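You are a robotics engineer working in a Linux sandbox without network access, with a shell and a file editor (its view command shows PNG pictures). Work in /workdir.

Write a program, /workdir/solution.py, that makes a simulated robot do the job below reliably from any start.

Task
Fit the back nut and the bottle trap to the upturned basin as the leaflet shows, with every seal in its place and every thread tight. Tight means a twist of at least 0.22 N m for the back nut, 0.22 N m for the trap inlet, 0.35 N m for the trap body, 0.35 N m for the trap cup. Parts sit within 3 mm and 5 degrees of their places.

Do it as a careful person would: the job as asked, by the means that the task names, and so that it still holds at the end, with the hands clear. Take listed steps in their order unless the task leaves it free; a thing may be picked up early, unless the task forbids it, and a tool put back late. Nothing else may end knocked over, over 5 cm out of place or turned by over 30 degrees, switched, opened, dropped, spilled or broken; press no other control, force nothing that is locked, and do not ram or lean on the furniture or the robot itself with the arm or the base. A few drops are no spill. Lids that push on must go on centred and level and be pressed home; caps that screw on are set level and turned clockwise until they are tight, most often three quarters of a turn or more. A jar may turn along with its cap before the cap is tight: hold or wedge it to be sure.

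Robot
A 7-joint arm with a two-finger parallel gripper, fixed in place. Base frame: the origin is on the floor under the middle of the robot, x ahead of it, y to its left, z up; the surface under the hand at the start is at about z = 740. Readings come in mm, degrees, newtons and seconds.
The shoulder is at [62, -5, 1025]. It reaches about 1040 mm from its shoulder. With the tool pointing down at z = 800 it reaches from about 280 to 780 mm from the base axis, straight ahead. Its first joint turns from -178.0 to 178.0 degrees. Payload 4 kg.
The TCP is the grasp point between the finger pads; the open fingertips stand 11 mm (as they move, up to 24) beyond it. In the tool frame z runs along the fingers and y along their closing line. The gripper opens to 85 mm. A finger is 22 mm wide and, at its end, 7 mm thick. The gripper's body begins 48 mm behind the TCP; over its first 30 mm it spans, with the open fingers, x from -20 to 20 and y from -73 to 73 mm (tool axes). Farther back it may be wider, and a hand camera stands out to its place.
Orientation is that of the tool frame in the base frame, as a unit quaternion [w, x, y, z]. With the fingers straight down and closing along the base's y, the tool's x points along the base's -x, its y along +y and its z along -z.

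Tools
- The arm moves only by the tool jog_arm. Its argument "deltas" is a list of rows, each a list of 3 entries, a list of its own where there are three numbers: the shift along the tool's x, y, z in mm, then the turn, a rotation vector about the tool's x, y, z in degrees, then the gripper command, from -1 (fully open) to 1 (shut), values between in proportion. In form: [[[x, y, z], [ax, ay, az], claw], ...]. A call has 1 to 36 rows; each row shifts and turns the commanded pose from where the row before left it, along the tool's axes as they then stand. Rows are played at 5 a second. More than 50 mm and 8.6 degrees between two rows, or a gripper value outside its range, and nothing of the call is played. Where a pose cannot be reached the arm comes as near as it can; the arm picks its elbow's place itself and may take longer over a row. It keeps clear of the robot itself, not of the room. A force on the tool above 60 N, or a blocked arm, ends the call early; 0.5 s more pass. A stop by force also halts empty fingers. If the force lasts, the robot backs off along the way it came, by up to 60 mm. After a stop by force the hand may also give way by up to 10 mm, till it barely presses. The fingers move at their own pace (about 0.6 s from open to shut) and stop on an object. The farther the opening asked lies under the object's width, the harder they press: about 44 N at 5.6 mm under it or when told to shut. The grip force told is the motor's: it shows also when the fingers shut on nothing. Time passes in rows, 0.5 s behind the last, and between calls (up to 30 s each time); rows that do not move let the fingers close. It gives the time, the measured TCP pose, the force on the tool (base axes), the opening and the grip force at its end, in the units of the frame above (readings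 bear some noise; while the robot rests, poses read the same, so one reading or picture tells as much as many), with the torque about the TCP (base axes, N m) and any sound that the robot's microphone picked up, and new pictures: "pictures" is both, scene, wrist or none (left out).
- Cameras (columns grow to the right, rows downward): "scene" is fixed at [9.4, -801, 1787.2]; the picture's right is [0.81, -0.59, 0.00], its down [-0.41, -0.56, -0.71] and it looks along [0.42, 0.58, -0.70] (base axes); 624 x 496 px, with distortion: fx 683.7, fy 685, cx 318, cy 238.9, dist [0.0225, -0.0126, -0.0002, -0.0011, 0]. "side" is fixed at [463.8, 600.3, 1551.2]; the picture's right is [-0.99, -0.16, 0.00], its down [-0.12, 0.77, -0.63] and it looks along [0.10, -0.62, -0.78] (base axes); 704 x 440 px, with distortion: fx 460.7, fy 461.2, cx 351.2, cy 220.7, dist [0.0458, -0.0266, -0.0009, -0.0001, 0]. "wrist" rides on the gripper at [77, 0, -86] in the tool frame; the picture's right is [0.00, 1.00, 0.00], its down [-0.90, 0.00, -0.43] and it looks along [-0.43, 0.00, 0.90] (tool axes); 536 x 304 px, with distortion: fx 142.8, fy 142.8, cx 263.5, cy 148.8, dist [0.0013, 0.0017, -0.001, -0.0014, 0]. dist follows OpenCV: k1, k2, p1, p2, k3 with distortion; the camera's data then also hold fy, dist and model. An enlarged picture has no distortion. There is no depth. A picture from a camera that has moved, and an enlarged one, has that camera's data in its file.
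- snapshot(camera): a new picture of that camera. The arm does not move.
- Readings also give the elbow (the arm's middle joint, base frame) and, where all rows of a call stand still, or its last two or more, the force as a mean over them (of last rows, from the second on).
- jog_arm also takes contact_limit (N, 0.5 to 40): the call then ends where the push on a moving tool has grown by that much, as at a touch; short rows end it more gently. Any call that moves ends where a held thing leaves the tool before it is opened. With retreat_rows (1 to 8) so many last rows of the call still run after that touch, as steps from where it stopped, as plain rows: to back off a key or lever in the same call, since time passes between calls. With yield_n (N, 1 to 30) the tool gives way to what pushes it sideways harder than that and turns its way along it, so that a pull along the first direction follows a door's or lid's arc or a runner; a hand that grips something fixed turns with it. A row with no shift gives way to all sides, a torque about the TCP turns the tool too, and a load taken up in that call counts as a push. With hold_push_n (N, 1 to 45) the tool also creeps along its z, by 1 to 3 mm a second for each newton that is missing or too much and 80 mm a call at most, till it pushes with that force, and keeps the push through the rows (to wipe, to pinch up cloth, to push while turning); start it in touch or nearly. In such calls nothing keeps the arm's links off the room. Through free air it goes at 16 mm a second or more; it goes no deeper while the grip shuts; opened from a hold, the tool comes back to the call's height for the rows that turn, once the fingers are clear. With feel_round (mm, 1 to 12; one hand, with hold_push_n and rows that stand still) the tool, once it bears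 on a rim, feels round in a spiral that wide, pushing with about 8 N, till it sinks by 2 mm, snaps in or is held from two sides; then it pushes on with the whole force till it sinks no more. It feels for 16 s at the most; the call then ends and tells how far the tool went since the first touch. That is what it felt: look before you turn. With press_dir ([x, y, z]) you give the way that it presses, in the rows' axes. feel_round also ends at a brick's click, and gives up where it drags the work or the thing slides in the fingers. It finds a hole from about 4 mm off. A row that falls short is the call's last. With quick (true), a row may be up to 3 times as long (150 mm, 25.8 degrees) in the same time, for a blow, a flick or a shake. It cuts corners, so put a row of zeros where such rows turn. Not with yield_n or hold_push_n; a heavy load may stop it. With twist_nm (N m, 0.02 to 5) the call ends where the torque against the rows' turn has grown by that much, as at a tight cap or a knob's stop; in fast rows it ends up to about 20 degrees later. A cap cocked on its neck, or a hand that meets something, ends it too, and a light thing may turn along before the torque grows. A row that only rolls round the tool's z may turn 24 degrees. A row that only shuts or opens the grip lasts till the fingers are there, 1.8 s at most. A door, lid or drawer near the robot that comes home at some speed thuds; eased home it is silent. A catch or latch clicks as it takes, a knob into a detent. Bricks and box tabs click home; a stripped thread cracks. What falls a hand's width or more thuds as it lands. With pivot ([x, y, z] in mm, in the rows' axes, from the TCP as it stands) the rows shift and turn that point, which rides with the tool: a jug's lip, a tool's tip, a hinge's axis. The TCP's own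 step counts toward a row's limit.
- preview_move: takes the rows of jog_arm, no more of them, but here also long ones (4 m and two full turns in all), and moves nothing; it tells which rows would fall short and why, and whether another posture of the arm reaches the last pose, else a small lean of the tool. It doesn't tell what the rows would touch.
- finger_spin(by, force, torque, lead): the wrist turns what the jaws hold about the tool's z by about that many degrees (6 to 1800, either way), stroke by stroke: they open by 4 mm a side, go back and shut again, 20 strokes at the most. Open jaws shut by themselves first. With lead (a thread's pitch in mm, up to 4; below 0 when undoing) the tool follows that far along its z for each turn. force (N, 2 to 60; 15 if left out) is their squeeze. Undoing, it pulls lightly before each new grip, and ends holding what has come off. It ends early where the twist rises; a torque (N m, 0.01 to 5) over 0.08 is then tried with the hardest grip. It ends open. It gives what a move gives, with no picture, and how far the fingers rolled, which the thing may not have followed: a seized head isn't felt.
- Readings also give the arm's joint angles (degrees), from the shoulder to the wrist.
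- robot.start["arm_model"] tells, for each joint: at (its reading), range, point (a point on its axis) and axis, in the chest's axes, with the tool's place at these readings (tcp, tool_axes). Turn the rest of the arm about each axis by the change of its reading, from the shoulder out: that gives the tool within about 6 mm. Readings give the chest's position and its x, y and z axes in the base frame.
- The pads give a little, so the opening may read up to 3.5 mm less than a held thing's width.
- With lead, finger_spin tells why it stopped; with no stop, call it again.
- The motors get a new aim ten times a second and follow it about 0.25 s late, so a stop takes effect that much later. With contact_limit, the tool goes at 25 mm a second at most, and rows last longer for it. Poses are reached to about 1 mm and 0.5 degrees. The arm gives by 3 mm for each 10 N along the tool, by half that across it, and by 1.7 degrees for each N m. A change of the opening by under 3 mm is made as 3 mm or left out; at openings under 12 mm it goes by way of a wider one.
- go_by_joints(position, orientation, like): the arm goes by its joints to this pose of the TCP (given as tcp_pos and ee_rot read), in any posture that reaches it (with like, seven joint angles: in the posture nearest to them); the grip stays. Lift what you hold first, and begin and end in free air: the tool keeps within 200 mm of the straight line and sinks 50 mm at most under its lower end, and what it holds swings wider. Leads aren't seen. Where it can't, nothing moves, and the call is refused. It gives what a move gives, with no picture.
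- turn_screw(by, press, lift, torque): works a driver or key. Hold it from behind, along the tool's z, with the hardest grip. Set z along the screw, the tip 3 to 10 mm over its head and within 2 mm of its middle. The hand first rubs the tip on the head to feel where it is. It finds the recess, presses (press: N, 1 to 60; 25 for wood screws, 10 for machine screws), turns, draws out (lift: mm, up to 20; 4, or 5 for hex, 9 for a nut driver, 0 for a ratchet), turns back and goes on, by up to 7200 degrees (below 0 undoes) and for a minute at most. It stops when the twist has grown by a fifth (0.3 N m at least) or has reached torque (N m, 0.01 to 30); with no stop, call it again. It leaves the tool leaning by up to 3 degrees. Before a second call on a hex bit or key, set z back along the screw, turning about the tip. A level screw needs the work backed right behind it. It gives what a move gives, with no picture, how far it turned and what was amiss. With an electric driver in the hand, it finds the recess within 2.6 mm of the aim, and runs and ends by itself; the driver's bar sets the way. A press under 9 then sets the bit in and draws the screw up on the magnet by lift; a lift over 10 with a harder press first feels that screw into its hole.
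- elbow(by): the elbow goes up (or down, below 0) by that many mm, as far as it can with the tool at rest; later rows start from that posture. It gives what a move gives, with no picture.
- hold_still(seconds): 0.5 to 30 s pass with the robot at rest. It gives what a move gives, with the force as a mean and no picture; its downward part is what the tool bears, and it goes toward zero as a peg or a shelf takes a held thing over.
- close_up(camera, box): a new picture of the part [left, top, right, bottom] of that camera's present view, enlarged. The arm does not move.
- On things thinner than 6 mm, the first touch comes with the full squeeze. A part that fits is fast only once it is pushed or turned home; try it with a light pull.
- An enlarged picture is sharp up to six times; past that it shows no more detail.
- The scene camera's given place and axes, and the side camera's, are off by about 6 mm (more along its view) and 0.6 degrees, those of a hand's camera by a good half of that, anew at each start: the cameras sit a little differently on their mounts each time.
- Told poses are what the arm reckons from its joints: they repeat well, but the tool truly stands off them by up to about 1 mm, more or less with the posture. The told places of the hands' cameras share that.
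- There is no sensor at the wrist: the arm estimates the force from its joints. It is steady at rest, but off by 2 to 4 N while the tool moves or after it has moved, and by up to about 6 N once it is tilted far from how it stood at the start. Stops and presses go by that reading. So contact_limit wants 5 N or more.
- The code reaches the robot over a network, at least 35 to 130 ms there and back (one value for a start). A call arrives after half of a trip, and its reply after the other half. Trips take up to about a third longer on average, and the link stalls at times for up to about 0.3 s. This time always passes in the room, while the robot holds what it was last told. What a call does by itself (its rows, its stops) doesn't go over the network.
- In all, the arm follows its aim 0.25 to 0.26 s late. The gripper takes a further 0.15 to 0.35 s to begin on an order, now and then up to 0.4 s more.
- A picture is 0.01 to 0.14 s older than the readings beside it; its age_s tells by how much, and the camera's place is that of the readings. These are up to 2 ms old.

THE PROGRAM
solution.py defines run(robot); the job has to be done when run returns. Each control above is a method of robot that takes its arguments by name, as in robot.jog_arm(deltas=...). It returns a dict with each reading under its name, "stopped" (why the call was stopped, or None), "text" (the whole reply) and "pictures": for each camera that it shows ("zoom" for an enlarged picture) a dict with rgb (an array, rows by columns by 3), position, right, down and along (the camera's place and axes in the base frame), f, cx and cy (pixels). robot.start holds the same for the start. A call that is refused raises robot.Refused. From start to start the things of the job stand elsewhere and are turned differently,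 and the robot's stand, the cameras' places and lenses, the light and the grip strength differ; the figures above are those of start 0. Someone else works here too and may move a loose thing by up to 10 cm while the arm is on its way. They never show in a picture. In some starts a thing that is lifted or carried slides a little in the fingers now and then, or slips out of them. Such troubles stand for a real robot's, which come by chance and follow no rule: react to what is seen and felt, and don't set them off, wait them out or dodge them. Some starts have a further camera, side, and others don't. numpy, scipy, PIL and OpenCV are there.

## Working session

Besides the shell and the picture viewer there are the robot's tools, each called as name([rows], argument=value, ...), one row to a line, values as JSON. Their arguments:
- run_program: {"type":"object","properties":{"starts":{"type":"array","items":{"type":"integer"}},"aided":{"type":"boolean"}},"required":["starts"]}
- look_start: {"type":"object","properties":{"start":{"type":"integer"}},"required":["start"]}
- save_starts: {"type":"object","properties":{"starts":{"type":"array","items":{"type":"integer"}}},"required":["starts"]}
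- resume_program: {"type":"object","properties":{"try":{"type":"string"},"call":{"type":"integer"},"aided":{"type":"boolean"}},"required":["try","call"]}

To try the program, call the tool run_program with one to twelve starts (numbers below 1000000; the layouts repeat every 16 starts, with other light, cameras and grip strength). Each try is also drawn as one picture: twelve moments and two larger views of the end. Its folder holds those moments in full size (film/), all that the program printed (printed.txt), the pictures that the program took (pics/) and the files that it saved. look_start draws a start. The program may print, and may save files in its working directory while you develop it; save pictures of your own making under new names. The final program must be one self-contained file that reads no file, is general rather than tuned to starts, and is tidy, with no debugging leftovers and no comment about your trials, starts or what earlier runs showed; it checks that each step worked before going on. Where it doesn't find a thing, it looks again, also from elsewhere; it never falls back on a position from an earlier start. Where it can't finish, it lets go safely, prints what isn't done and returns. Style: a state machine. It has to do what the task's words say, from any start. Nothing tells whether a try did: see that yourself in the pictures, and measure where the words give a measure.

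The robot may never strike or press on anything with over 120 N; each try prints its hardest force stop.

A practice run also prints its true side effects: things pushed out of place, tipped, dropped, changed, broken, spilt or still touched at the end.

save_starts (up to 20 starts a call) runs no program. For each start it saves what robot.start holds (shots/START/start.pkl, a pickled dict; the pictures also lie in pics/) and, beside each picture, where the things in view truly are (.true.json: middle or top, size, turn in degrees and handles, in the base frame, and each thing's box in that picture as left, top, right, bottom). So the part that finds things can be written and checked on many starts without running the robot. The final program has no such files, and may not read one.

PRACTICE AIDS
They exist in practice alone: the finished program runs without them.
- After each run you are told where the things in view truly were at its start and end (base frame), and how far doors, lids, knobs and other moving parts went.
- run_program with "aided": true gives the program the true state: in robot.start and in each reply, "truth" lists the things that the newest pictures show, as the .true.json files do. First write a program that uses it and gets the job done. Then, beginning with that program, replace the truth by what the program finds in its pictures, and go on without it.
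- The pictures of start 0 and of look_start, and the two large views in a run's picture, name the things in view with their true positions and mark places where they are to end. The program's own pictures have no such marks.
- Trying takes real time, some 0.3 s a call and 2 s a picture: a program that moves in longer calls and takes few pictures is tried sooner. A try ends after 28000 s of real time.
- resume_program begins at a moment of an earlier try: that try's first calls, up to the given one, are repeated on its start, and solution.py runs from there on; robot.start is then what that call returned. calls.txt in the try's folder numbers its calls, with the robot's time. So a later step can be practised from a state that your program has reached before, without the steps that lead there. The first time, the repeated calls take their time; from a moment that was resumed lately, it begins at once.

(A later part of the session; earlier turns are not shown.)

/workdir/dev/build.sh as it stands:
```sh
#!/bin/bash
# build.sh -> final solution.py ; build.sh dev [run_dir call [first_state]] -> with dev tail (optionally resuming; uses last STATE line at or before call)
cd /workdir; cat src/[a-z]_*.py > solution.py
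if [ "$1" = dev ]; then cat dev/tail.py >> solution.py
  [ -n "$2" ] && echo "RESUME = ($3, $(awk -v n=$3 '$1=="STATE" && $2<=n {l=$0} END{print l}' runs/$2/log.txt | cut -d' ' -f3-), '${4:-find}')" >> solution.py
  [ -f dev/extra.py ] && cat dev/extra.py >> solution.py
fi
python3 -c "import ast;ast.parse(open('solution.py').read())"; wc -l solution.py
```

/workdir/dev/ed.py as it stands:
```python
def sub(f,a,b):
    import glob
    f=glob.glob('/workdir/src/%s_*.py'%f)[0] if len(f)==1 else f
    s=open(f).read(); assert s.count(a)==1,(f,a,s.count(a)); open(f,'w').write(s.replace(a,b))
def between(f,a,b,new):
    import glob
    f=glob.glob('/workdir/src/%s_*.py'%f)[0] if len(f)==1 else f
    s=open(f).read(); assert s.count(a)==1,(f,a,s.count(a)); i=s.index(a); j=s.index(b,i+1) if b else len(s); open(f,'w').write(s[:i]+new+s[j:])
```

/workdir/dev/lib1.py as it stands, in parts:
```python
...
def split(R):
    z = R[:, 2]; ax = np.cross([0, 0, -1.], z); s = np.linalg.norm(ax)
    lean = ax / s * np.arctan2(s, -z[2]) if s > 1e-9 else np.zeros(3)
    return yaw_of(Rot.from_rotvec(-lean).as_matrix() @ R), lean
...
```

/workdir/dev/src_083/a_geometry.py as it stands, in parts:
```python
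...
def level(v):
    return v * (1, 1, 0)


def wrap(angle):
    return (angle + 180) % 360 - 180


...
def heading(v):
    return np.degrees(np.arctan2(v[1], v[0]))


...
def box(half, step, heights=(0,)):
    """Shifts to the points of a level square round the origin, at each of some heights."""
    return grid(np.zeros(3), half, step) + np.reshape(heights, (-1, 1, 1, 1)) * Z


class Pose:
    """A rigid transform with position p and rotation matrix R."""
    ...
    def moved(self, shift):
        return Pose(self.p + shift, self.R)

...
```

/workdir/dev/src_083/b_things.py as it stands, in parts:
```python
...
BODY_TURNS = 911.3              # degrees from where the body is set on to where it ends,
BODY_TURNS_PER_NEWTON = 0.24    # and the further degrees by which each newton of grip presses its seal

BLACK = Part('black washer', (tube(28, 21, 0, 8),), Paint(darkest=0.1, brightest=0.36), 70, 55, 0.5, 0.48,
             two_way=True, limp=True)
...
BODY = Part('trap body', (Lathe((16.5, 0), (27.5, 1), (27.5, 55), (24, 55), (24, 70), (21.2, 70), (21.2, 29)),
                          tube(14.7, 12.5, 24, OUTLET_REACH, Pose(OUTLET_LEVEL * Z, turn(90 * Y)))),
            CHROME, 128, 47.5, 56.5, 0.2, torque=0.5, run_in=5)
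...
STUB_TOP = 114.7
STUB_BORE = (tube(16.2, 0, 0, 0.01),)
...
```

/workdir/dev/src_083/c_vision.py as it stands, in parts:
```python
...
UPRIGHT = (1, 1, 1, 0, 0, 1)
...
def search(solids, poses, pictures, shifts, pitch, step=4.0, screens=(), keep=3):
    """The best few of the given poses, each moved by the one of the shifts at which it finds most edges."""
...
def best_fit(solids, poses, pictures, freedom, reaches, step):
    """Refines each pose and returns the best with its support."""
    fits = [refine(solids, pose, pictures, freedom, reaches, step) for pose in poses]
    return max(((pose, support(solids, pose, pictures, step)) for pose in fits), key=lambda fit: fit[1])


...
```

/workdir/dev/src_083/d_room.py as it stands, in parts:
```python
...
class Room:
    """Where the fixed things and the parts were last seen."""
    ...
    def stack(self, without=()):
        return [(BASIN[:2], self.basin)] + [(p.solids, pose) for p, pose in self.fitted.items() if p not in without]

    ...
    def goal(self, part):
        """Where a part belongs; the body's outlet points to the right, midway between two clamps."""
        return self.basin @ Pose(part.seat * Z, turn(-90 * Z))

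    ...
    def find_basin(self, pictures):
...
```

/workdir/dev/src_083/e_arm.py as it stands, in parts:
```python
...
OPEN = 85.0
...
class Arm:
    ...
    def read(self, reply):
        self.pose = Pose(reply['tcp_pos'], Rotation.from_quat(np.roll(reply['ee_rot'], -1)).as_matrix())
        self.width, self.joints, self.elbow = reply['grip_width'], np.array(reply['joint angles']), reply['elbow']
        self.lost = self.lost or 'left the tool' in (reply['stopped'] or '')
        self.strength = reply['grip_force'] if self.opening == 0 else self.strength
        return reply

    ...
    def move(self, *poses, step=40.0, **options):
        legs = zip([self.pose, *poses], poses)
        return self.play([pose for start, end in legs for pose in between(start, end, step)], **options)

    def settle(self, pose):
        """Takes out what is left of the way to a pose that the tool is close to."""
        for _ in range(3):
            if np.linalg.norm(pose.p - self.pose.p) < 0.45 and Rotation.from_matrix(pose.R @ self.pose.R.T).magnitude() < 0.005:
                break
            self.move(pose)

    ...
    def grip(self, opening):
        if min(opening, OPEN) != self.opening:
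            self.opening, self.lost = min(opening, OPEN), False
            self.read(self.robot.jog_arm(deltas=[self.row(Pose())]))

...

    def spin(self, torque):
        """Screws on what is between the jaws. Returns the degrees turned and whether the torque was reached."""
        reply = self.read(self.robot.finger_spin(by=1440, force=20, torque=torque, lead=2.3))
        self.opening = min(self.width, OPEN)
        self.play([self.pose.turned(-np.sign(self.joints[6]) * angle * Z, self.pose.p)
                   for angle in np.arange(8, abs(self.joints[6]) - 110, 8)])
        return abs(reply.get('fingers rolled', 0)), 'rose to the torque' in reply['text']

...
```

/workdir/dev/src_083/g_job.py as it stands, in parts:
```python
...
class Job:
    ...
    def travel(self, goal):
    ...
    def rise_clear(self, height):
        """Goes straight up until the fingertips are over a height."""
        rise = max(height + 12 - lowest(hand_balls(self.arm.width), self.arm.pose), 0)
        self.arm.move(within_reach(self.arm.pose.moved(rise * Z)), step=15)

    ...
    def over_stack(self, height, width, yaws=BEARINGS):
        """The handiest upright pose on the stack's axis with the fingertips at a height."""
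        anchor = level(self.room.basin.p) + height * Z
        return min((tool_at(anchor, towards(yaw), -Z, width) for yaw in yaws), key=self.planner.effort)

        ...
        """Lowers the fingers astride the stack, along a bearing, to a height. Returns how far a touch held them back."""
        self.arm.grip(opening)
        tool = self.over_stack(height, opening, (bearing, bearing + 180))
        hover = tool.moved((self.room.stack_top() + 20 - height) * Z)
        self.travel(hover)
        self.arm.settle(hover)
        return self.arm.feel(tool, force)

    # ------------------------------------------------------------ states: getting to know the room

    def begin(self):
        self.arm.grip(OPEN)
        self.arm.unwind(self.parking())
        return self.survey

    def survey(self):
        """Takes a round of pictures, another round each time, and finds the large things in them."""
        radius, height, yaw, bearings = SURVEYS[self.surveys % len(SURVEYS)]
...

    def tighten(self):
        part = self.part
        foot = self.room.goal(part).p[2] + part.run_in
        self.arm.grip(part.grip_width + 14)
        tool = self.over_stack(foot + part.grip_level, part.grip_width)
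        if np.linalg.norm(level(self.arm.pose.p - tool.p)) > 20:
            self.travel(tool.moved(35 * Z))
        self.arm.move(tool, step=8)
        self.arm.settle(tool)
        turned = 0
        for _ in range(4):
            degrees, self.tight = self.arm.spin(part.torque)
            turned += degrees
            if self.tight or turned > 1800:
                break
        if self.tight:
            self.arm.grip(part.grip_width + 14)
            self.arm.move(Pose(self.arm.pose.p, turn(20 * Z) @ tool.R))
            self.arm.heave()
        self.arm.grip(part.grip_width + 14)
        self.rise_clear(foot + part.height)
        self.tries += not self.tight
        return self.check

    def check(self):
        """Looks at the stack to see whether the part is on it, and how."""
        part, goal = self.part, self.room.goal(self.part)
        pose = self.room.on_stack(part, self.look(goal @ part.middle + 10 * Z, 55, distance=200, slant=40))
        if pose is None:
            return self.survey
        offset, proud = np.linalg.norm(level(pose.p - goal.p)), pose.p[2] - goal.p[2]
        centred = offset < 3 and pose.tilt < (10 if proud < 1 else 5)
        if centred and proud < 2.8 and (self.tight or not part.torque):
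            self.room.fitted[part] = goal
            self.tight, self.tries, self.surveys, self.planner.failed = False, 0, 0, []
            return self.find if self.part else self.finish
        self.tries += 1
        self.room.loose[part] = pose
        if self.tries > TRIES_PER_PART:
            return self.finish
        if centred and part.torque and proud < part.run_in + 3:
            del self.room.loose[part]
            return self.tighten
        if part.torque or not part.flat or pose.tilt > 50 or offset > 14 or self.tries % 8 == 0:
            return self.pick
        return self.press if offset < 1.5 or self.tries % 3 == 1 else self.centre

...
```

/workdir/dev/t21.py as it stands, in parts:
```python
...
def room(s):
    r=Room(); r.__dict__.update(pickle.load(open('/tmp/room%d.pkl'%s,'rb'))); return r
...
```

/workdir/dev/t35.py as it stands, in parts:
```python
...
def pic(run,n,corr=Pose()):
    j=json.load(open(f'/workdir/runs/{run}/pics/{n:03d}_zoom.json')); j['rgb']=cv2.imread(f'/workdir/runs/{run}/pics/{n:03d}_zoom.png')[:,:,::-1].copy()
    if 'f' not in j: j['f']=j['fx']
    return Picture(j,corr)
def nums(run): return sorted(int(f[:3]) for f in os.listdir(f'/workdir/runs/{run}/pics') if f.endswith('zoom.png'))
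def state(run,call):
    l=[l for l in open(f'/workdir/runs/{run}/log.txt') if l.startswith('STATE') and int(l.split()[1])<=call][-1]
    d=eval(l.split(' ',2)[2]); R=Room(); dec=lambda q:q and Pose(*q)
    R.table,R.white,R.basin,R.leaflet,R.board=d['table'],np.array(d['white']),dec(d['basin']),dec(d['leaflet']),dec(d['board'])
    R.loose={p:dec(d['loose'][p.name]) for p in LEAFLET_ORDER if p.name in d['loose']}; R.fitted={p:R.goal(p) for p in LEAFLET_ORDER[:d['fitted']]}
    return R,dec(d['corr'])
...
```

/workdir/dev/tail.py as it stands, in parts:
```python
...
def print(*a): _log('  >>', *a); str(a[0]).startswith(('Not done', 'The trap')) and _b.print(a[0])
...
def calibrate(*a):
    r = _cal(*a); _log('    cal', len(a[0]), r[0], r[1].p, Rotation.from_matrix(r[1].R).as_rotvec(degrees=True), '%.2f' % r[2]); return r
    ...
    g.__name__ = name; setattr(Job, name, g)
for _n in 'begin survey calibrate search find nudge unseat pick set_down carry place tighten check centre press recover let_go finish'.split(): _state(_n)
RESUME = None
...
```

```bash
cd /workdir; cp solution.py dev/clean_083.py; cat > solution.py <<'E'
def run(robot):
    def tr(tag):
        x = robot.snapshot(camera='wrist')
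        print(tag, [(t['name'][:10], t['centre'], t['tilt'], t['yaw']) for t in x['truth'] if t['name'] in ('trap body', 'trap inlet')])
    tr('now')
    print(robot.start['tcp_pos'], robot.start['grip_width'], robot.start['grip_force'])
    for i in range(2):
        r = robot.finger_spin(by=1440, force=20, torque=0.5, lead=2.3)
        print(r['fingers rolled'], r['stopped']); tr('spun')
        if r['stopped']: break
E
sed -n '396,428p' runs/083_start144/calls.txt | tr '\n' ';'
```

```text
396 1023.6 s jog_arm;397 1025.3 s jog_arm;398 1026.6 s jog_arm;399 1030.2 s jog_arm;400 1031.0 s jog_arm;401 1032.5 s jog_arm;402 1033.2 s jog_arm;403 1033.2 s close_up;404 1034.8 s jog_arm;405 1035.5 s jog_arm;406 1036.3 s jog_arm;407 1037.0 s jog_arm;408 1039.9 s jog_arm;409 1041.9 s jog_arm;410 1043.4 s jog_arm;411 1045.1 s jog_arm;412 1045.9 s jog_arm;413 1046.6 s jog_arm;414 1047.3 s jog_arm;415 1111.4 s finger_spin;416 1112.9 s jog_arm;417 1137.9 s finger_spin;418 1139.1 s jog_arm;419 1141.6 s jog_arm;420 1143.4 s jog_arm;421 1146.8 s jog_arm;422 1147.7 s jog_arm;423 1148.6 s jog_arm;424 1149.8 s jog_arm;425 1152.0 s jog_arm;426 1152.0 s close_up;427 1154.6 s jog_arm;428 1154.6 s close_up;
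```

resume_program(try="083_start144", call=414, aided=true)

```text
start 144: the program ran to its end; ended at 1137 s after 5 calls; force stops 0; side effects: none; picture: runs/084_start144/film.png
truly, at the start (base frame, mm): thick black washer middle [571.0, 219.0, 764.0], turned -92.0 degrees; white washer middle [664.0, 316.0, 762.0], turned -92.0 degrees; blue seal middle [475.0, 61.0, 745.0], turned 49.0 degrees; red seal middle [574.0, 319.0, 762.0], turned -92.0 degrees; dip tube middle [512.0, -140.0, 770.0], turned 90.0 degrees; green seal middle [751.0, 213.0, 762.0], turned -92.0 degrees; back nut middle [623.0, 139.0, 747.0], turned 149.0 degrees; trap inlet middle [668.0, -427.0, 763.0], turned -65.0 degrees; trap body middle [571.0, -342.0, 767.0], turned 109.0 degrees; trap cup middle [496.0, -227.0, 764.0], turned -95.0 degrees
truly, at the end (base frame, mm): thick black washer middle [719.0, -50.0, 814.0], turned -91.0 degrees; white washer middle [718.0, -49.0, 820.0], turned -93.0 degrees; blue seal middle [718.0, -49.0, 853.0], turned 49.0 degrees; red seal middle [718.0, -50.0, 865.0], turned -97.0 degrees; dip tube middle [512.0, -140.0, 770.0], turned 90.0 degrees; green seal middle [751.0, 212.0, 762.0], turned -92.0 degrees; back nut middle [718.0, -50.0, 829.0], turned 120.0 degrees; trap inlet middle [718.0, -50.0, 866.0], turned -86.0 degrees; trap body middle [720.0, -61.0, 903.0], turned -81.0 degrees; trap cup middle [496.0, -227.0, 764.0], turned -95.0 degrees; leaflet middle [976.0, -61.0, 873.0], turned -97.0 degrees; seal board middle [663.0, 265.0, 751.0], turned -92.0 degrees
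now [('trap inlet', [718.0, -50.0, 866.0], 0, -86.0), ('trap body', [714.0, -39.0, 908.0], 0, 111.0)]
[717.5, -50.2, 951.0] 60.8 0.0
830.0 None
spun [('trap inlet', [718.0, -50.0, 866.0], 0, -86.0), ('trap body', [729.0, -49.0, 903.0], 0, 3.0)]
71.0 the twist at the wrist rose to the torque asked for
spun [('trap inlet', [718.0, -50.0, 866.0], 0, -86.0), ('trap body', [720.0, -61.0, 903.0], 0, -81.0)]
```

```bash
cd /workdir; cat > solution.py <<'E'
def run(robot):
    x = robot.snapshot(camera='wrist')
    print([(t['name'][:10], t['centre'], t['tilt'], t['yaw']) for t in x['truth'] if t['name'] in ('trap body', 'trap inlet', 'trap cup')])
    print(robot.start['text'][:900].replace('\n', ' | '))
E
python3 - <<'E'
exec(open('/workdir/dev/t35.py').read().split("if __name__")[0])
run='083_start144'; ns=nums(run); print(ns[-48:])
R,c=state('075_start128',400)
for trio in ([427,429,431],[470,472,474],[530,532,534],[572,574,576],[596,598,600],[602,604,606],[645,647,649]):
    ps=[pic(run,n) for n in trio]
    print(trio,[np.round(p.pose.p) for p in ps])
E
```

```text
[401, 403, 405, 407, 409, 411, 413, 427, 429, 431, 435, 446, 470, 472, 474, 477, 479, 481, 484, 495, 505, 507, 509, 512, 514, 516, 530, 532, 534, 537, 546, 553, 555, 557, 572, 574, 576, 596, 598, 600, 602, 604, 606, 609, 621, 645, 647, 649]
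[427, 429, 431] [array([ 598., -196.,  971.]), array([ 654., -406.,  970.]), array([ 501., -365.,  971.])]
[470, 472, 474] [array([ 607., -114., 1066.]), array([ 719.,   79., 1066.]), array([ 717., -178., 1066.])]
[530, 532, 534] [array([754., 100., 957.]), array([694., 312., 957.]), array([654., 156., 957.])]
[572, 574, 576] [array([ 607., -114., 1089.]), array([ 718.,   80., 1088.]), array([ 719., -177., 1088.])]
[596, 598, 600] [array([ 607., -113., 1089.]), array([ 719.,   80., 1088.]), array([ 717., -178., 1087.])]
[602, 604, 606] [array([ 553., -128.,  960.]), array([ 554., -324.,  959.]), array([ 399., -281.,  959.])]
[645, 647, 649] [array([ 608., -114., 1115.]), array([ 718.,   80., 1114.]), array([ 718., -178., 1114.])]
```

resume_program(try="083_start144", call=423, aided=true)

```text
start 144: the program ran to its end; ended at 1149 s after 1 calls; force stops 0; side effects: none; picture: runs/085_start144/film.png
truly, at the start (base frame, mm): thick black washer middle [571.0, 219.0, 764.0], turned -92.0 degrees; white washer middle [664.0, 316.0, 762.0], turned -92.0 degrees; blue seal middle [475.0, 61.0, 745.0], turned 49.0 degrees; red seal middle [574.0, 319.0, 762.0], turned -92.0 degrees; dip tube middle [512.0, -140.0, 770.0], turned 90.0 degrees; green seal middle [751.0, 213.0, 762.0], turned -92.0 degrees; back nut middle [623.0, 139.0, 747.0], turned 149.0 degrees; trap inlet middle [668.0, -427.0, 763.0], turned -65.0 degrees; trap body middle [571.0, -342.0, 767.0], turned 109.0 degrees; trap cup middle [496.0, -227.0, 764.0], turned -95.0 degrees
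truly, at the end (base frame, mm): thick black washer middle [719.0, -50.0, 814.0], turned -91.0 degrees; white washer middle [718.0, -49.0, 820.0], turned -93.0 degrees; red seal middle [718.0, -49.0, 865.0], turned -99.0 degrees; dip tube middle [512.0, -140.0, 770.0], turned 90.0 degrees; green seal middle [751.0, 212.0, 762.0], turned -92.0 degrees; back nut middle [718.0, -50.0, 829.0], turned 120.0 degrees; trap inlet middle [718.0, -50.0, 866.0], turned -87.0 degrees; trap body middle [722.0, -60.0, 903.0], turned -70.0 degrees; trap cup middle [496.0, -227.0, 764.0], turned -95.0 degrees; leaflet middle [976.0, -61.0, 873.0], turned -97.0 degrees; seal board middle [663.0, 265.0, 751.0], turned -92.0 degrees
[('trap inlet', [718.0, -50.0, 866.0], 0, -87.0), ('trap body', [722.0, -60.0, 903.0], 0, -70.0), ('trap cup', [496.0, -227.0, 764.0], 0, -95.0)]
clock: 1148.6 | tcp_pos: [718.6, -50.4, 974.1] | ee_rot: [0.001, 0.765, -0.644, -0.001] | contact_force: [1.2, -0.7, -2.0] | moment: [0.15, 0.11, 0.02] | grip_width: 61.9 | grip_force: 0.0 | joint angles: [-1.0, 55.6, 14.2, 30.8, -11.7, 94.4, -71.9] | elbow: [408.1, -12.0, 1261.0] | joints allow a turn about the tool's z of: [110.0, -260.0] | chest position: [0.0, 0.0, 1024.8] | chest axes: [[1.0, 0.0, 0.0], [0.0, 1.0, 0.0], [0.0, 0.0, 1.0]]
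```

resume_program(try="083_start144", call=417, aided=true)

```text
start 144: the program ran to its end; ended at 1138 s after 1 calls; force stops 0; side effects: none; picture: runs/086_start144/film.png
truly, at the start (base frame, mm): thick black washer middle [571.0, 219.0, 764.0], turned -92.0 degrees; white washer middle [664.0, 316.0, 762.0], turned -92.0 degrees; blue seal middle [475.0, 61.0, 745.0], turned 49.0 degrees; red seal middle [574.0, 319.0, 762.0], turned -92.0 degrees; dip tube middle [512.0, -140.0, 770.0], turned 90.0 degrees; green seal middle [751.0, 213.0, 762.0], turned -92.0 degrees; back nut middle [623.0, 139.0, 747.0], turned 149.0 degrees; trap inlet middle [668.0, -427.0, 763.0], turned -65.0 degrees; trap body middle [571.0, -342.0, 767.0], turned 109.0 degrees; trap cup middle [496.0, -227.0, 764.0], turned -95.0 degrees
truly, at the end (base frame, mm): thick black washer middle [719.0, -50.0, 814.0], turned -91.0 degrees; white washer middle [718.0, -49.0, 820.0], turned -93.0 degrees; red seal middle [718.0, -49.0, 865.0], turned -98.0 degrees; dip tube middle [512.0, -140.0, 770.0], turned 90.0 degrees; green seal middle [751.0, 212.0, 762.0], turned -92.0 degrees; back nut middle [718.0, -50.0, 829.0], turned 120.0 degrees; trap inlet middle [718.0, -50.0, 866.0], turned -86.0 degrees; trap body middle [722.0, -60.0, 903.0], turned -69.0 degrees; trap cup middle [496.0, -227.0, 764.0], turned -95.0 degrees; leaflet middle [976.0, -61.0, 873.0], turned -97.0 degrees; seal board middle [663.0, 265.0, 751.0], turned -92.0 degrees
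[('trap inlet', [718.0, -50.0, 866.0], 0, -86.0), ('trap body', [722.0, -60.0, 903.0], 0, -69.0), ('trap cup', [496.0, -227.0, 764.0], 0, -95.0)]
clock: 1137.9 | tcp_pos: [718.8, -50.5, 949.1] | ee_rot: [0.0, 0.985, 0.174, -0.003] | contact_force: [1.1, -0.1, -1.0] | mean force: [1.13, -0.14, -0.94] | moment: [0.03, 0.03, 0.02] | grip_width: 72.8 | grip_force: 0.0 | joint angles: [-5.1, 56.0, -2.2, 34.5, 1.8, 89.9, 23.8] | elbow: [407.2, -36.0, 1261.1] | chest position: [0.0, 0.0, 1024.8] | chest axes: [[1.0, 0.0, 0.0], [0.0, 1.0, 0.0], [0.0, 0.0, 1.0]] | fingers rolled: 77.0 | strokes: 3 | stopped: the twist at the wrist rose to the torque asked for
```

resume_program(try="083_start144", call=421, aided=true)

```text
start 144: the program ran to its end; ended at 1147 s after 1 calls; force stops 0; side effects: bt body is still touched; picture: runs/087_start144/film.png
truly, at the start (base frame, mm): thick black washer middle [571.0, 219.0, 764.0], turned -92.0 degrees; white washer middle [664.0, 316.0, 762.0], turned -92.0 degrees; blue seal middle [475.0, 61.0, 745.0], turned 49.0 degrees; red seal middle [574.0, 319.0, 762.0], turned -92.0 degrees; dip tube middle [512.0, -140.0, 770.0], turned 90.0 degrees; green seal middle [751.0, 213.0, 762.0], turned -92.0 degrees; back nut middle [623.0, 139.0, 747.0], turned 149.0 degrees; trap inlet middle [668.0, -427.0, 763.0], turned -65.0 degrees; trap body middle [571.0, -342.0, 767.0], turned 109.0 degrees; trap cup middle [496.0, -227.0, 764.0], turned -95.0 degrees
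truly, at the end (base frame, mm): thick black washer middle [719.0, -50.0, 814.0], turned -91.0 degrees; white washer middle [718.0, -49.0, 820.0], turned -93.0 degrees; red seal middle [718.0, -49.0, 865.0], turned -99.0 degrees; dip tube middle [512.0, -140.0, 770.0], turned 90.0 degrees; green seal middle [751.0, 212.0, 762.0], turned -92.0 degrees; back nut middle [718.0, -50.0, 829.0], turned 120.0 degrees; trap inlet middle [718.0, -50.0, 866.0], turned -87.0 degrees; trap body middle [722.0, -60.0, 903.0], turned -70.0 degrees; trap cup middle [496.0, -227.0, 764.0], turned -95.0 degrees; leaflet middle [976.0, -61.0, 873.0], turned -97.0 degrees; seal board middle [663.0, 265.0, 751.0], turned -92.0 degrees
[('trap inlet', [718.0, -50.0, 866.0], 0, -87.0), ('trap body', [722.0, -60.0, 903.0], 0, -70.0), ('trap cup', [496.0, -227.0, 764.0], 0, -95.0)]
clock: 1146.8 | tcp_pos: [718.3, -50.7, 949.1] | ee_rot: [0.001, 0.774, -0.633, -0.001] | contact_force: [-3.7, -0.5, 0.7] | moment: [-0.05, -0.08, 0.79] | grip_width: 48.4 | grip_force: 42.6 | joint angles: [-0.7, 55.5, 13.9, 35.8, -11.4, 89.7, -69.9] | elbow: [407.1, -10.0, 1262.0] | joints allow a turn about the tool's z of: [110.0, -260.0] | chest position: [-0.1, 0.0, 1024.8] | chest axes: [[1.0, 0.0, 0.0001], [0.0, 1.0, 0.0], [-0.0001, 0.0, 1.0]]
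```

```bash
cd /workdir; cat > solution.py <<'E'
def run(robot):
    def tr(tag):
        x = robot.snapshot(camera='wrist')
        print(tag, [(t['name'][:10], t['centre'], t['yaw']) for t in x['truth'] if t['name'] in ('trap body', 'trap inlet', 'red seal')])
    def spin(**k):
        r = robot.finger_spin(**k); print(k, r['text'].split('chest axes')[1].split('\n', 1)[1].replace('\n', ' | ')); tr('   ')
    spin(by=90, force=20, torque=0.5, lead=2.3)
    spin(by=-60, force=45, lead=-2)
    spin(by=200, force=20, torque=0.5, lead=2.3)
    spin(by=-240, force=45, lead=-2)
    spin(by=400, force=20, torque=0.5, lead=2.3)
E
```

```text
(no output)
```

resume_program(try="083_start144", call=417, aided=true)

```text
start 144: the program ran to its end; ended at 1228 s after 10 calls; force stops 0; side effects: none; picture: runs/088_start144/film.png
truly, at the start (base frame, mm): thick black washer middle [571.0, 219.0, 764.0], turned -92.0 degrees; white washer middle [664.0, 316.0, 762.0], turned -92.0 degrees; blue seal middle [475.0, 61.0, 745.0], turned 49.0 degrees; red seal middle [574.0, 319.0, 762.0], turned -92.0 degrees; dip tube middle [512.0, -140.0, 770.0], turned 90.0 degrees; green seal middle [751.0, 213.0, 762.0], turned -92.0 degrees; back nut middle [623.0, 139.0, 747.0], turned 149.0 degrees; trap inlet middle [668.0, -427.0, 763.0], turned -65.0 degrees; trap body middle [571.0, -342.0, 767.0], turned 109.0 degrees; trap cup middle [496.0, -227.0, 764.0], turned -95.0 degrees
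truly, at the end (base frame, mm): thick black washer middle [719.0, -50.0, 814.0], turned -91.0 degrees; white washer middle [718.0, -49.0, 820.0], turned -93.0 degrees; red seal middle [718.0, -49.0, 865.0], turned -97.0 degrees; dip tube middle [512.0, -140.0, 770.0], turned 90.0 degrees; green seal middle [751.0, 212.0, 762.0], turned -92.0 degrees; back nut middle [718.0, -50.0, 829.0], turned 120.0 degrees; trap inlet middle [718.0, -50.0, 866.0], turned -85.0 degrees; trap body middle [720.0, -61.0, 903.0], turned -80.0 degrees; trap cup middle [496.0, -227.0, 764.0], turned -95.0 degrees; leaflet middle [976.0, -61.0, 873.0], turned -97.0 degrees; seal board middle [663.0, 265.0, 751.0], turned -92.0 degrees
{'by': 90, 'force': 20, 'torque': 0.5, 'lead': 2.3} fingers rolled: 1.0 | strokes: 2 | stopped: the twist at the wrist rose to the torque asked for
    [('red seal', [718.0, -49.0, 865.0], -98.0), ('trap inlet', [718.0, -50.0, 866.0], -86.0), ('trap body', [723.0, -60.0, 903.0], -66.0)]
{'by': -60, 'force': 45, 'lead': -2} fingers rolled: -60.0 | strokes: 1
    [('red seal', [718.0, -49.0, 865.0], -98.0), ('trap inlet', [718.0, -50.0, 866.0], -86.0), ('trap body', [729.0, -51.0, 903.0], -6.0)]
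{'by': 200, 'force': 20, 'torque': 0.5, 'lead': 2.3} fingers rolled: 74.0 | strokes: 3 | stopped: the twist at the wrist rose to the torque asked for
    [('red seal', [718.0, -49.0, 865.0], -98.0), ('trap inlet', [718.0, -50.0, 866.0], -86.0), ('trap body', [722.0, -60.0, 903.0], -69.0)]
{'by': -240, 'force': 45, 'lead': -2} fingers rolled: -240.0 | strokes: 3
    [('red seal', [718.0, -49.0, 865.0], -98.0), ('trap inlet', [718.0, -50.0, 866.0], -86.0), ('trap body', [707.0, -48.0, 904.0], 171.0)]
{'by': 400, 'force': 20, 'torque': 0.5, 'lead': 2.3} fingers rolled: 233.0 | strokes: 4 | stopped: the twist at the wrist rose to the torque asked for
    [('red seal', [718.0, -49.0, 865.0], -97.0), ('trap inlet', [718.0, -50.0, 866.0], -85.0), ('trap body', [720.0, -61.0, 903.0], -80.0)]
```

```bash
cd /workdir; cat dev/turns.py; for r in 041 066 072; do python3 dev/turns.py $r; done 2>&1 | cut -c1-90; grep -h -A4 "TIGHTEN" runs/07[25]*/log.txt | grep -o "TIGHTEN [a-z]*\|rolled: [0-9]*" | tr '\n' ' ' | sed 's/TIGHTEN/\n/g; s/rolled: //g' | awk 'NF>1{s=0; for(i=2;i<=NF;i++) s+=$i; a[$1]=a[$1]" "s} END{for(k in a) print k, a[k]}'
```

```text
import pickle,glob,sys
for pat in sys.argv[1:]:
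 for run in sorted(glob.glob('/workdir/runs/%s*'%pat)):
  o=''
  for k,n,base in (('nut','back nut',1080),('inlet','trap inlet',1080),('body','trap body',900),('cup','trap cup',900)):
    h=sorted(glob.glob(run+'/z*hand_%s.pkl'%k)); c=sorted(glob.glob(run+'/z*chk_%s.pkl'%k))
    if h and c:
        a=pickle.load(open(h[-1],'rb'))['truth'][n]['yaw']; b=pickle.load(open(c[-1],'rb'))['truth'][n]['yaw']
        o+=' %s %+d'%(k,(a-b-base+180)%360-180)
        if k=='cup': o+=' final body yaw %d'%pickle.load(open(c[-1],'rb'))['truth']['trap body']['yaw']
  print(run.split('/')[-1],o)
041_start10  nut -2 inlet +5 body +8 cup +11 final body yaw -93
041_start12  nut +22 inlet +1 body +10 cup +19 final body yaw -106
041_start2  nut +0 inlet -1 body +12 cup +9 final body yaw -85
041_start3  nut +0 inlet -1 body +13 cup +5 final body yaw -96
041_start4  nut -4 inlet +1 body +11 cup +9 final body yaw -99
041_start9  nut +12 inlet +0 body +9 cup +12 final body yaw -82
066_start108  nut +13 inlet +3 body +11 cup +12 final body yaw -93
066_start109  nut +0 inlet +3 body +14 cup +18 final body yaw -96
066_start110  nut +0 inlet +5 body +13
066_start111  nut -1 inlet +1 body +11 cup +17 final body yaw -93
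066_start112  nut -2 inlet +1 body +9 cup +13 final body yaw -91
066_start113  nut +28 inlet +4 body +12 cup +16 final body yaw -96
066_start114  nut -1 inlet +2 body +11 cup +15 final body yaw -93
066_start115  nut +0 inlet +4 body +13 cup +13 final body yaw -93
072_start116  nut +0 inlet +3 body +17 cup +15 final body yaw -95
072_start117  nut +0 inlet -4 body +12 cup +17 final body yaw -90
072_start118  nut +1 inlet +9 body +18 cup +15 final body yaw -97
072_start119  nut +3 inlet +0 body +13 cup +14 final body yaw -91
072_start120  nut +4 inlet +3 body +10 cup +14 final body yaw -94
072_start121  nut +1 inlet +2 body +12 cup +15 final body yaw -92
072_start122  nut -4 inlet +9 body +12 cup +15 final body yaw -88
072_start123  nut -1 inlet +26 body +11 cup +13 final body yaw -90
072_start124  nut -2 inlet +3 body +9
072_start125  nut +0 inlet -1 body +12 cup +15 final body yaw -88
072_start126  nut +2 inlet +6 body +11 cup +16 final body yaw -90
072_start127  nut -1 inlet -6 body +10 cup +16 final body yaw -90
nut  1059 1065 1073 1069 1069 1063 1082 1073 1093 1090 1059 1053 1177 1071 1141 1055 1080 1070 1097 1049 1089 1076 1193 1074
body  910 900 891 900 903 901 976 900 942 919 920 891 1117 896 1051 896 930 896 919 928 911 892 911 903
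inlet  1089 1070 1063 1063 1080 1083 1082 1104 1070 1073 1082 1069 1210 1066 1090 1088 1201 1061 1146 1060 1091 1083 1081 1056
cup  901 905 901 871 901 901 902 912 2290 2290 2290 2290 2290 2290 2290 901 900 911 929 901 910 911 901 871 903 907 914 907 1159 902
```

```bash
cd /workdir; python3 - <<'E'
exec(open('/workdir/dev/ed.py').read())
between('e','    def spin(self, torque):','        self.opening = min(self.width, OPEN)','''    def spin(self, by, **options):
        """Screws what is between the jaws on or off. Returns the degrees turned and whether a torque was reached."""
        reply = self.read(self.robot.finger_spin(by=by, lead=2.3 if by > 0 else -2.3, **options))
''')
between('g','    def tighten(self):','        turned = 0\n','''    def tighten(self):
        part, tool = self.part, self.straddle()
''')
sub('g',"self.arm.spin(part.torque)","self.arm.spin(1440, force=20, torque=part.torque)")
sub('g',"""        self.rise_clear(foot + part.height)
        self.tries += not self.tight
        return self.check
""","""        self.rise_clear(self.room.goal(part).p[2] + part.run_in + part.height)
        self.tries += not self.tight
        return self.check

    def loosen(self):
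        \"\"\"A part that gets tight short of its angle is binding on its seal, so it is backed off and run down anew.\"\"\"
        self.straddle()
        self.arm.spin(-270, force=45)
        self.tight = False
        self.tries += 5
        return self.tighten
""")
sub('g',"""    # ------------------------------------------------------------ states: getting to know the room
""","""    def straddle(self):
        \"\"\"Brings the open fingers astride the threaded part that stands on the stack. Returns the tool's pose there.\"\"\"
        part = self.part
        self.arm.grip(part.grip_width + 14)
        tool = self.over_stack(self.room.goal(part).p[2] + part.run_in + part.grip_level, part.grip_width)
        if np.linalg.norm(level(self.arm.pose.p - tool.p)) > 20:
            self.travel(tool.moved(35 * Z))
        self.arm.move(tool, step=8)
        self.arm.settle(tool)
        return tool

    # ------------------------------------------------------------ states: getting to know the room
""")
sub('g',"""        if centred and proud < 2.8 and (self.tight or not part.torque):
""","""        if centred and proud < 2.8 and (self.tight or not part.torque):
            if part is BODY and wrap(heading(pose.R[:, 0]) - heading(goal.R[:, 0])) > BODY_BINDS and self.tries < 15:
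                return self.loosen
""")
sub('b',"""by which each newton of grip presses its seal
""","""by which each newton of grip presses its seal
BODY_BINDS = 13.5               # degrees short of its end at which it cannot be on its seal yet
""")
E
sed -i 's/carry place tighten check/carry place tighten loosen check/' dev/tail.py; grep -n "BODY_TURNS" -B1 -A2 src/b_things.py; cat dev/vt.py | head -12
python3 - <<'E'
exec(open('/workdir/dev/t35.py').read().split("if __name__")[0])
run='083_start144'; ns=nums(run); print(ns[:14])
top=np.array([718.3,-50,854.7]); ps=[];ss=[]
for n in ns[5:12]:
    p=pic(run,n); poses=search(STUB_BORE,[Pose(top)],[p],box(24,1.2,range(-20,21,4)),1.2,2)
    pose,share=best_fit(STUB_BORE,poses,[p],UPRIGHT,(2,1.2,.8,.6),1.5); ps.append(p); ss.append(pose.p)
t,c,m=calibrate(ps,ss,854.5); print(t,c.p,m)
l=[l for l in open('/workdir/runs/075_start128/log.txt') if l.startswith('STATE')]
d=[eval(x.split(' ',2)[2]) for x in l]; d=[x for x in d if x['fitted']==6][-1]
d['corr']=(c.p.tolist(),c.R.tolist()); d['basin']=((t-STUB_TOP*Z).tolist(),d['basin'][1]); d['table']=float(t[2]-STUB_TOP); d['loose'].pop('trap body')
R=Room(); R.find_basin([pic(run,n) for n in ns[:5]]); d['white']=R.white.tolist()
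open('/workdir/runs/083_start144/log.txt','w').write('STATE 400 %r\n'%d)
E
```

```text
81-OUTLET_LEVEL, OUTLET_REACH = 35.0, 50.0
82:BODY_TURNS = 911.3              # degrees from where the body is set on to where it ends,
83:BODY_TURNS_PER_NEWTON = 0.24    # and the further degrees by which each newton of grip presses its seal
84-BODY_BINDS = 13.5               # degrees short of its end at which it cannot be on its seal yet
85-
import sys,pickle,glob,time,os
src=''.join(open(f).read() for f in sorted(glob.glob('/workdir/src/[a-z]_*.py')))
exec(compile(src,'src','exec'))
sys.path.insert(0,'/workdir/dev')
from mont import mont
np.set_printoptions(precision=2,suppress=True,linewidth=170)
def load(s,n): return pickle.load(open(f'/workdir/dev/d{s}/{n}.pkl','rb'))
def draw(pic,bodies,crop=None,screens=()):
    im=pic.rgb[:,:,::-1].copy()
    for k,(solids,pose) in enumerate(bodies):
        pts,_=outline(solids,pose,pic.pose.p,max(1.5,3*pic.pixel_size(pose.p)),screens)
        for u,v in pic.project(pts):
[4, 7, 9, 11, 14, 17, 19, 22, 24, 27, 29, 31, 40, 43]
[718.19 -50.15 854.5 ] [1.73 0.06 2.94] 0.182525602136742
```

```bash
cd /workdir; python3 - <<'E'
exec(open('/workdir/dev/ed.py').read())
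sub('b',"# degrees short of its end at which it cannot be on its seal yet","# a body that is tight more than this short of its end binds on its seal")
E
dev/build.sh dev 083_start144 423 check
```

```text
1874 solution.py
```

resume_program(try="083_start144", call=423, aided=true)

```text
start 144: the program ran to its end; ended at 1712 s after 199 calls; force stops 0; side effects: none; picture: runs/089_start144/film.png
truly, at the start (base frame, mm): thick black washer middle [571.0, 219.0, 764.0], turned -92.0 degrees; white washer middle [664.0, 316.0, 762.0], turned -92.0 degrees; blue seal middle [475.0, 61.0, 745.0], turned 49.0 degrees; red seal middle [574.0, 319.0, 762.0], turned -92.0 degrees; dip tube middle [512.0, -140.0, 770.0], turned 90.0 degrees; green seal middle [751.0, 213.0, 762.0], turned -92.0 degrees; back nut middle [623.0, 139.0, 747.0], turned 149.0 degrees; trap inlet middle [668.0, -427.0, 763.0], turned -65.0 degrees; trap body middle [571.0, -342.0, 767.0], turned 109.0 degrees; trap cup middle [496.0, -227.0, 764.0], turned -95.0 degrees
truly, at the end (base frame, mm): thick black washer middle [719.0, -50.0, 814.0], turned -91.0 degrees; white washer middle [718.0, -49.0, 820.0], turned -93.0 degrees; dip tube middle [718.0, -50.0, 927.0], turned 85.0 degrees; green seal middle [719.0, -50.0, 925.0], turned -116.0 degrees; back nut middle [718.0, -50.0, 829.0], turned 120.0 degrees; trap inlet middle [718.0, -50.0, 866.0], turned -89.0 degrees; trap body middle [718.0, -61.0, 903.0], turned -92.0 degrees; trap cup middle [718.0, -50.0, 951.0], turned 70.0 degrees
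The trap is fitted.
calls 621 clock 1712 cpu 182
```

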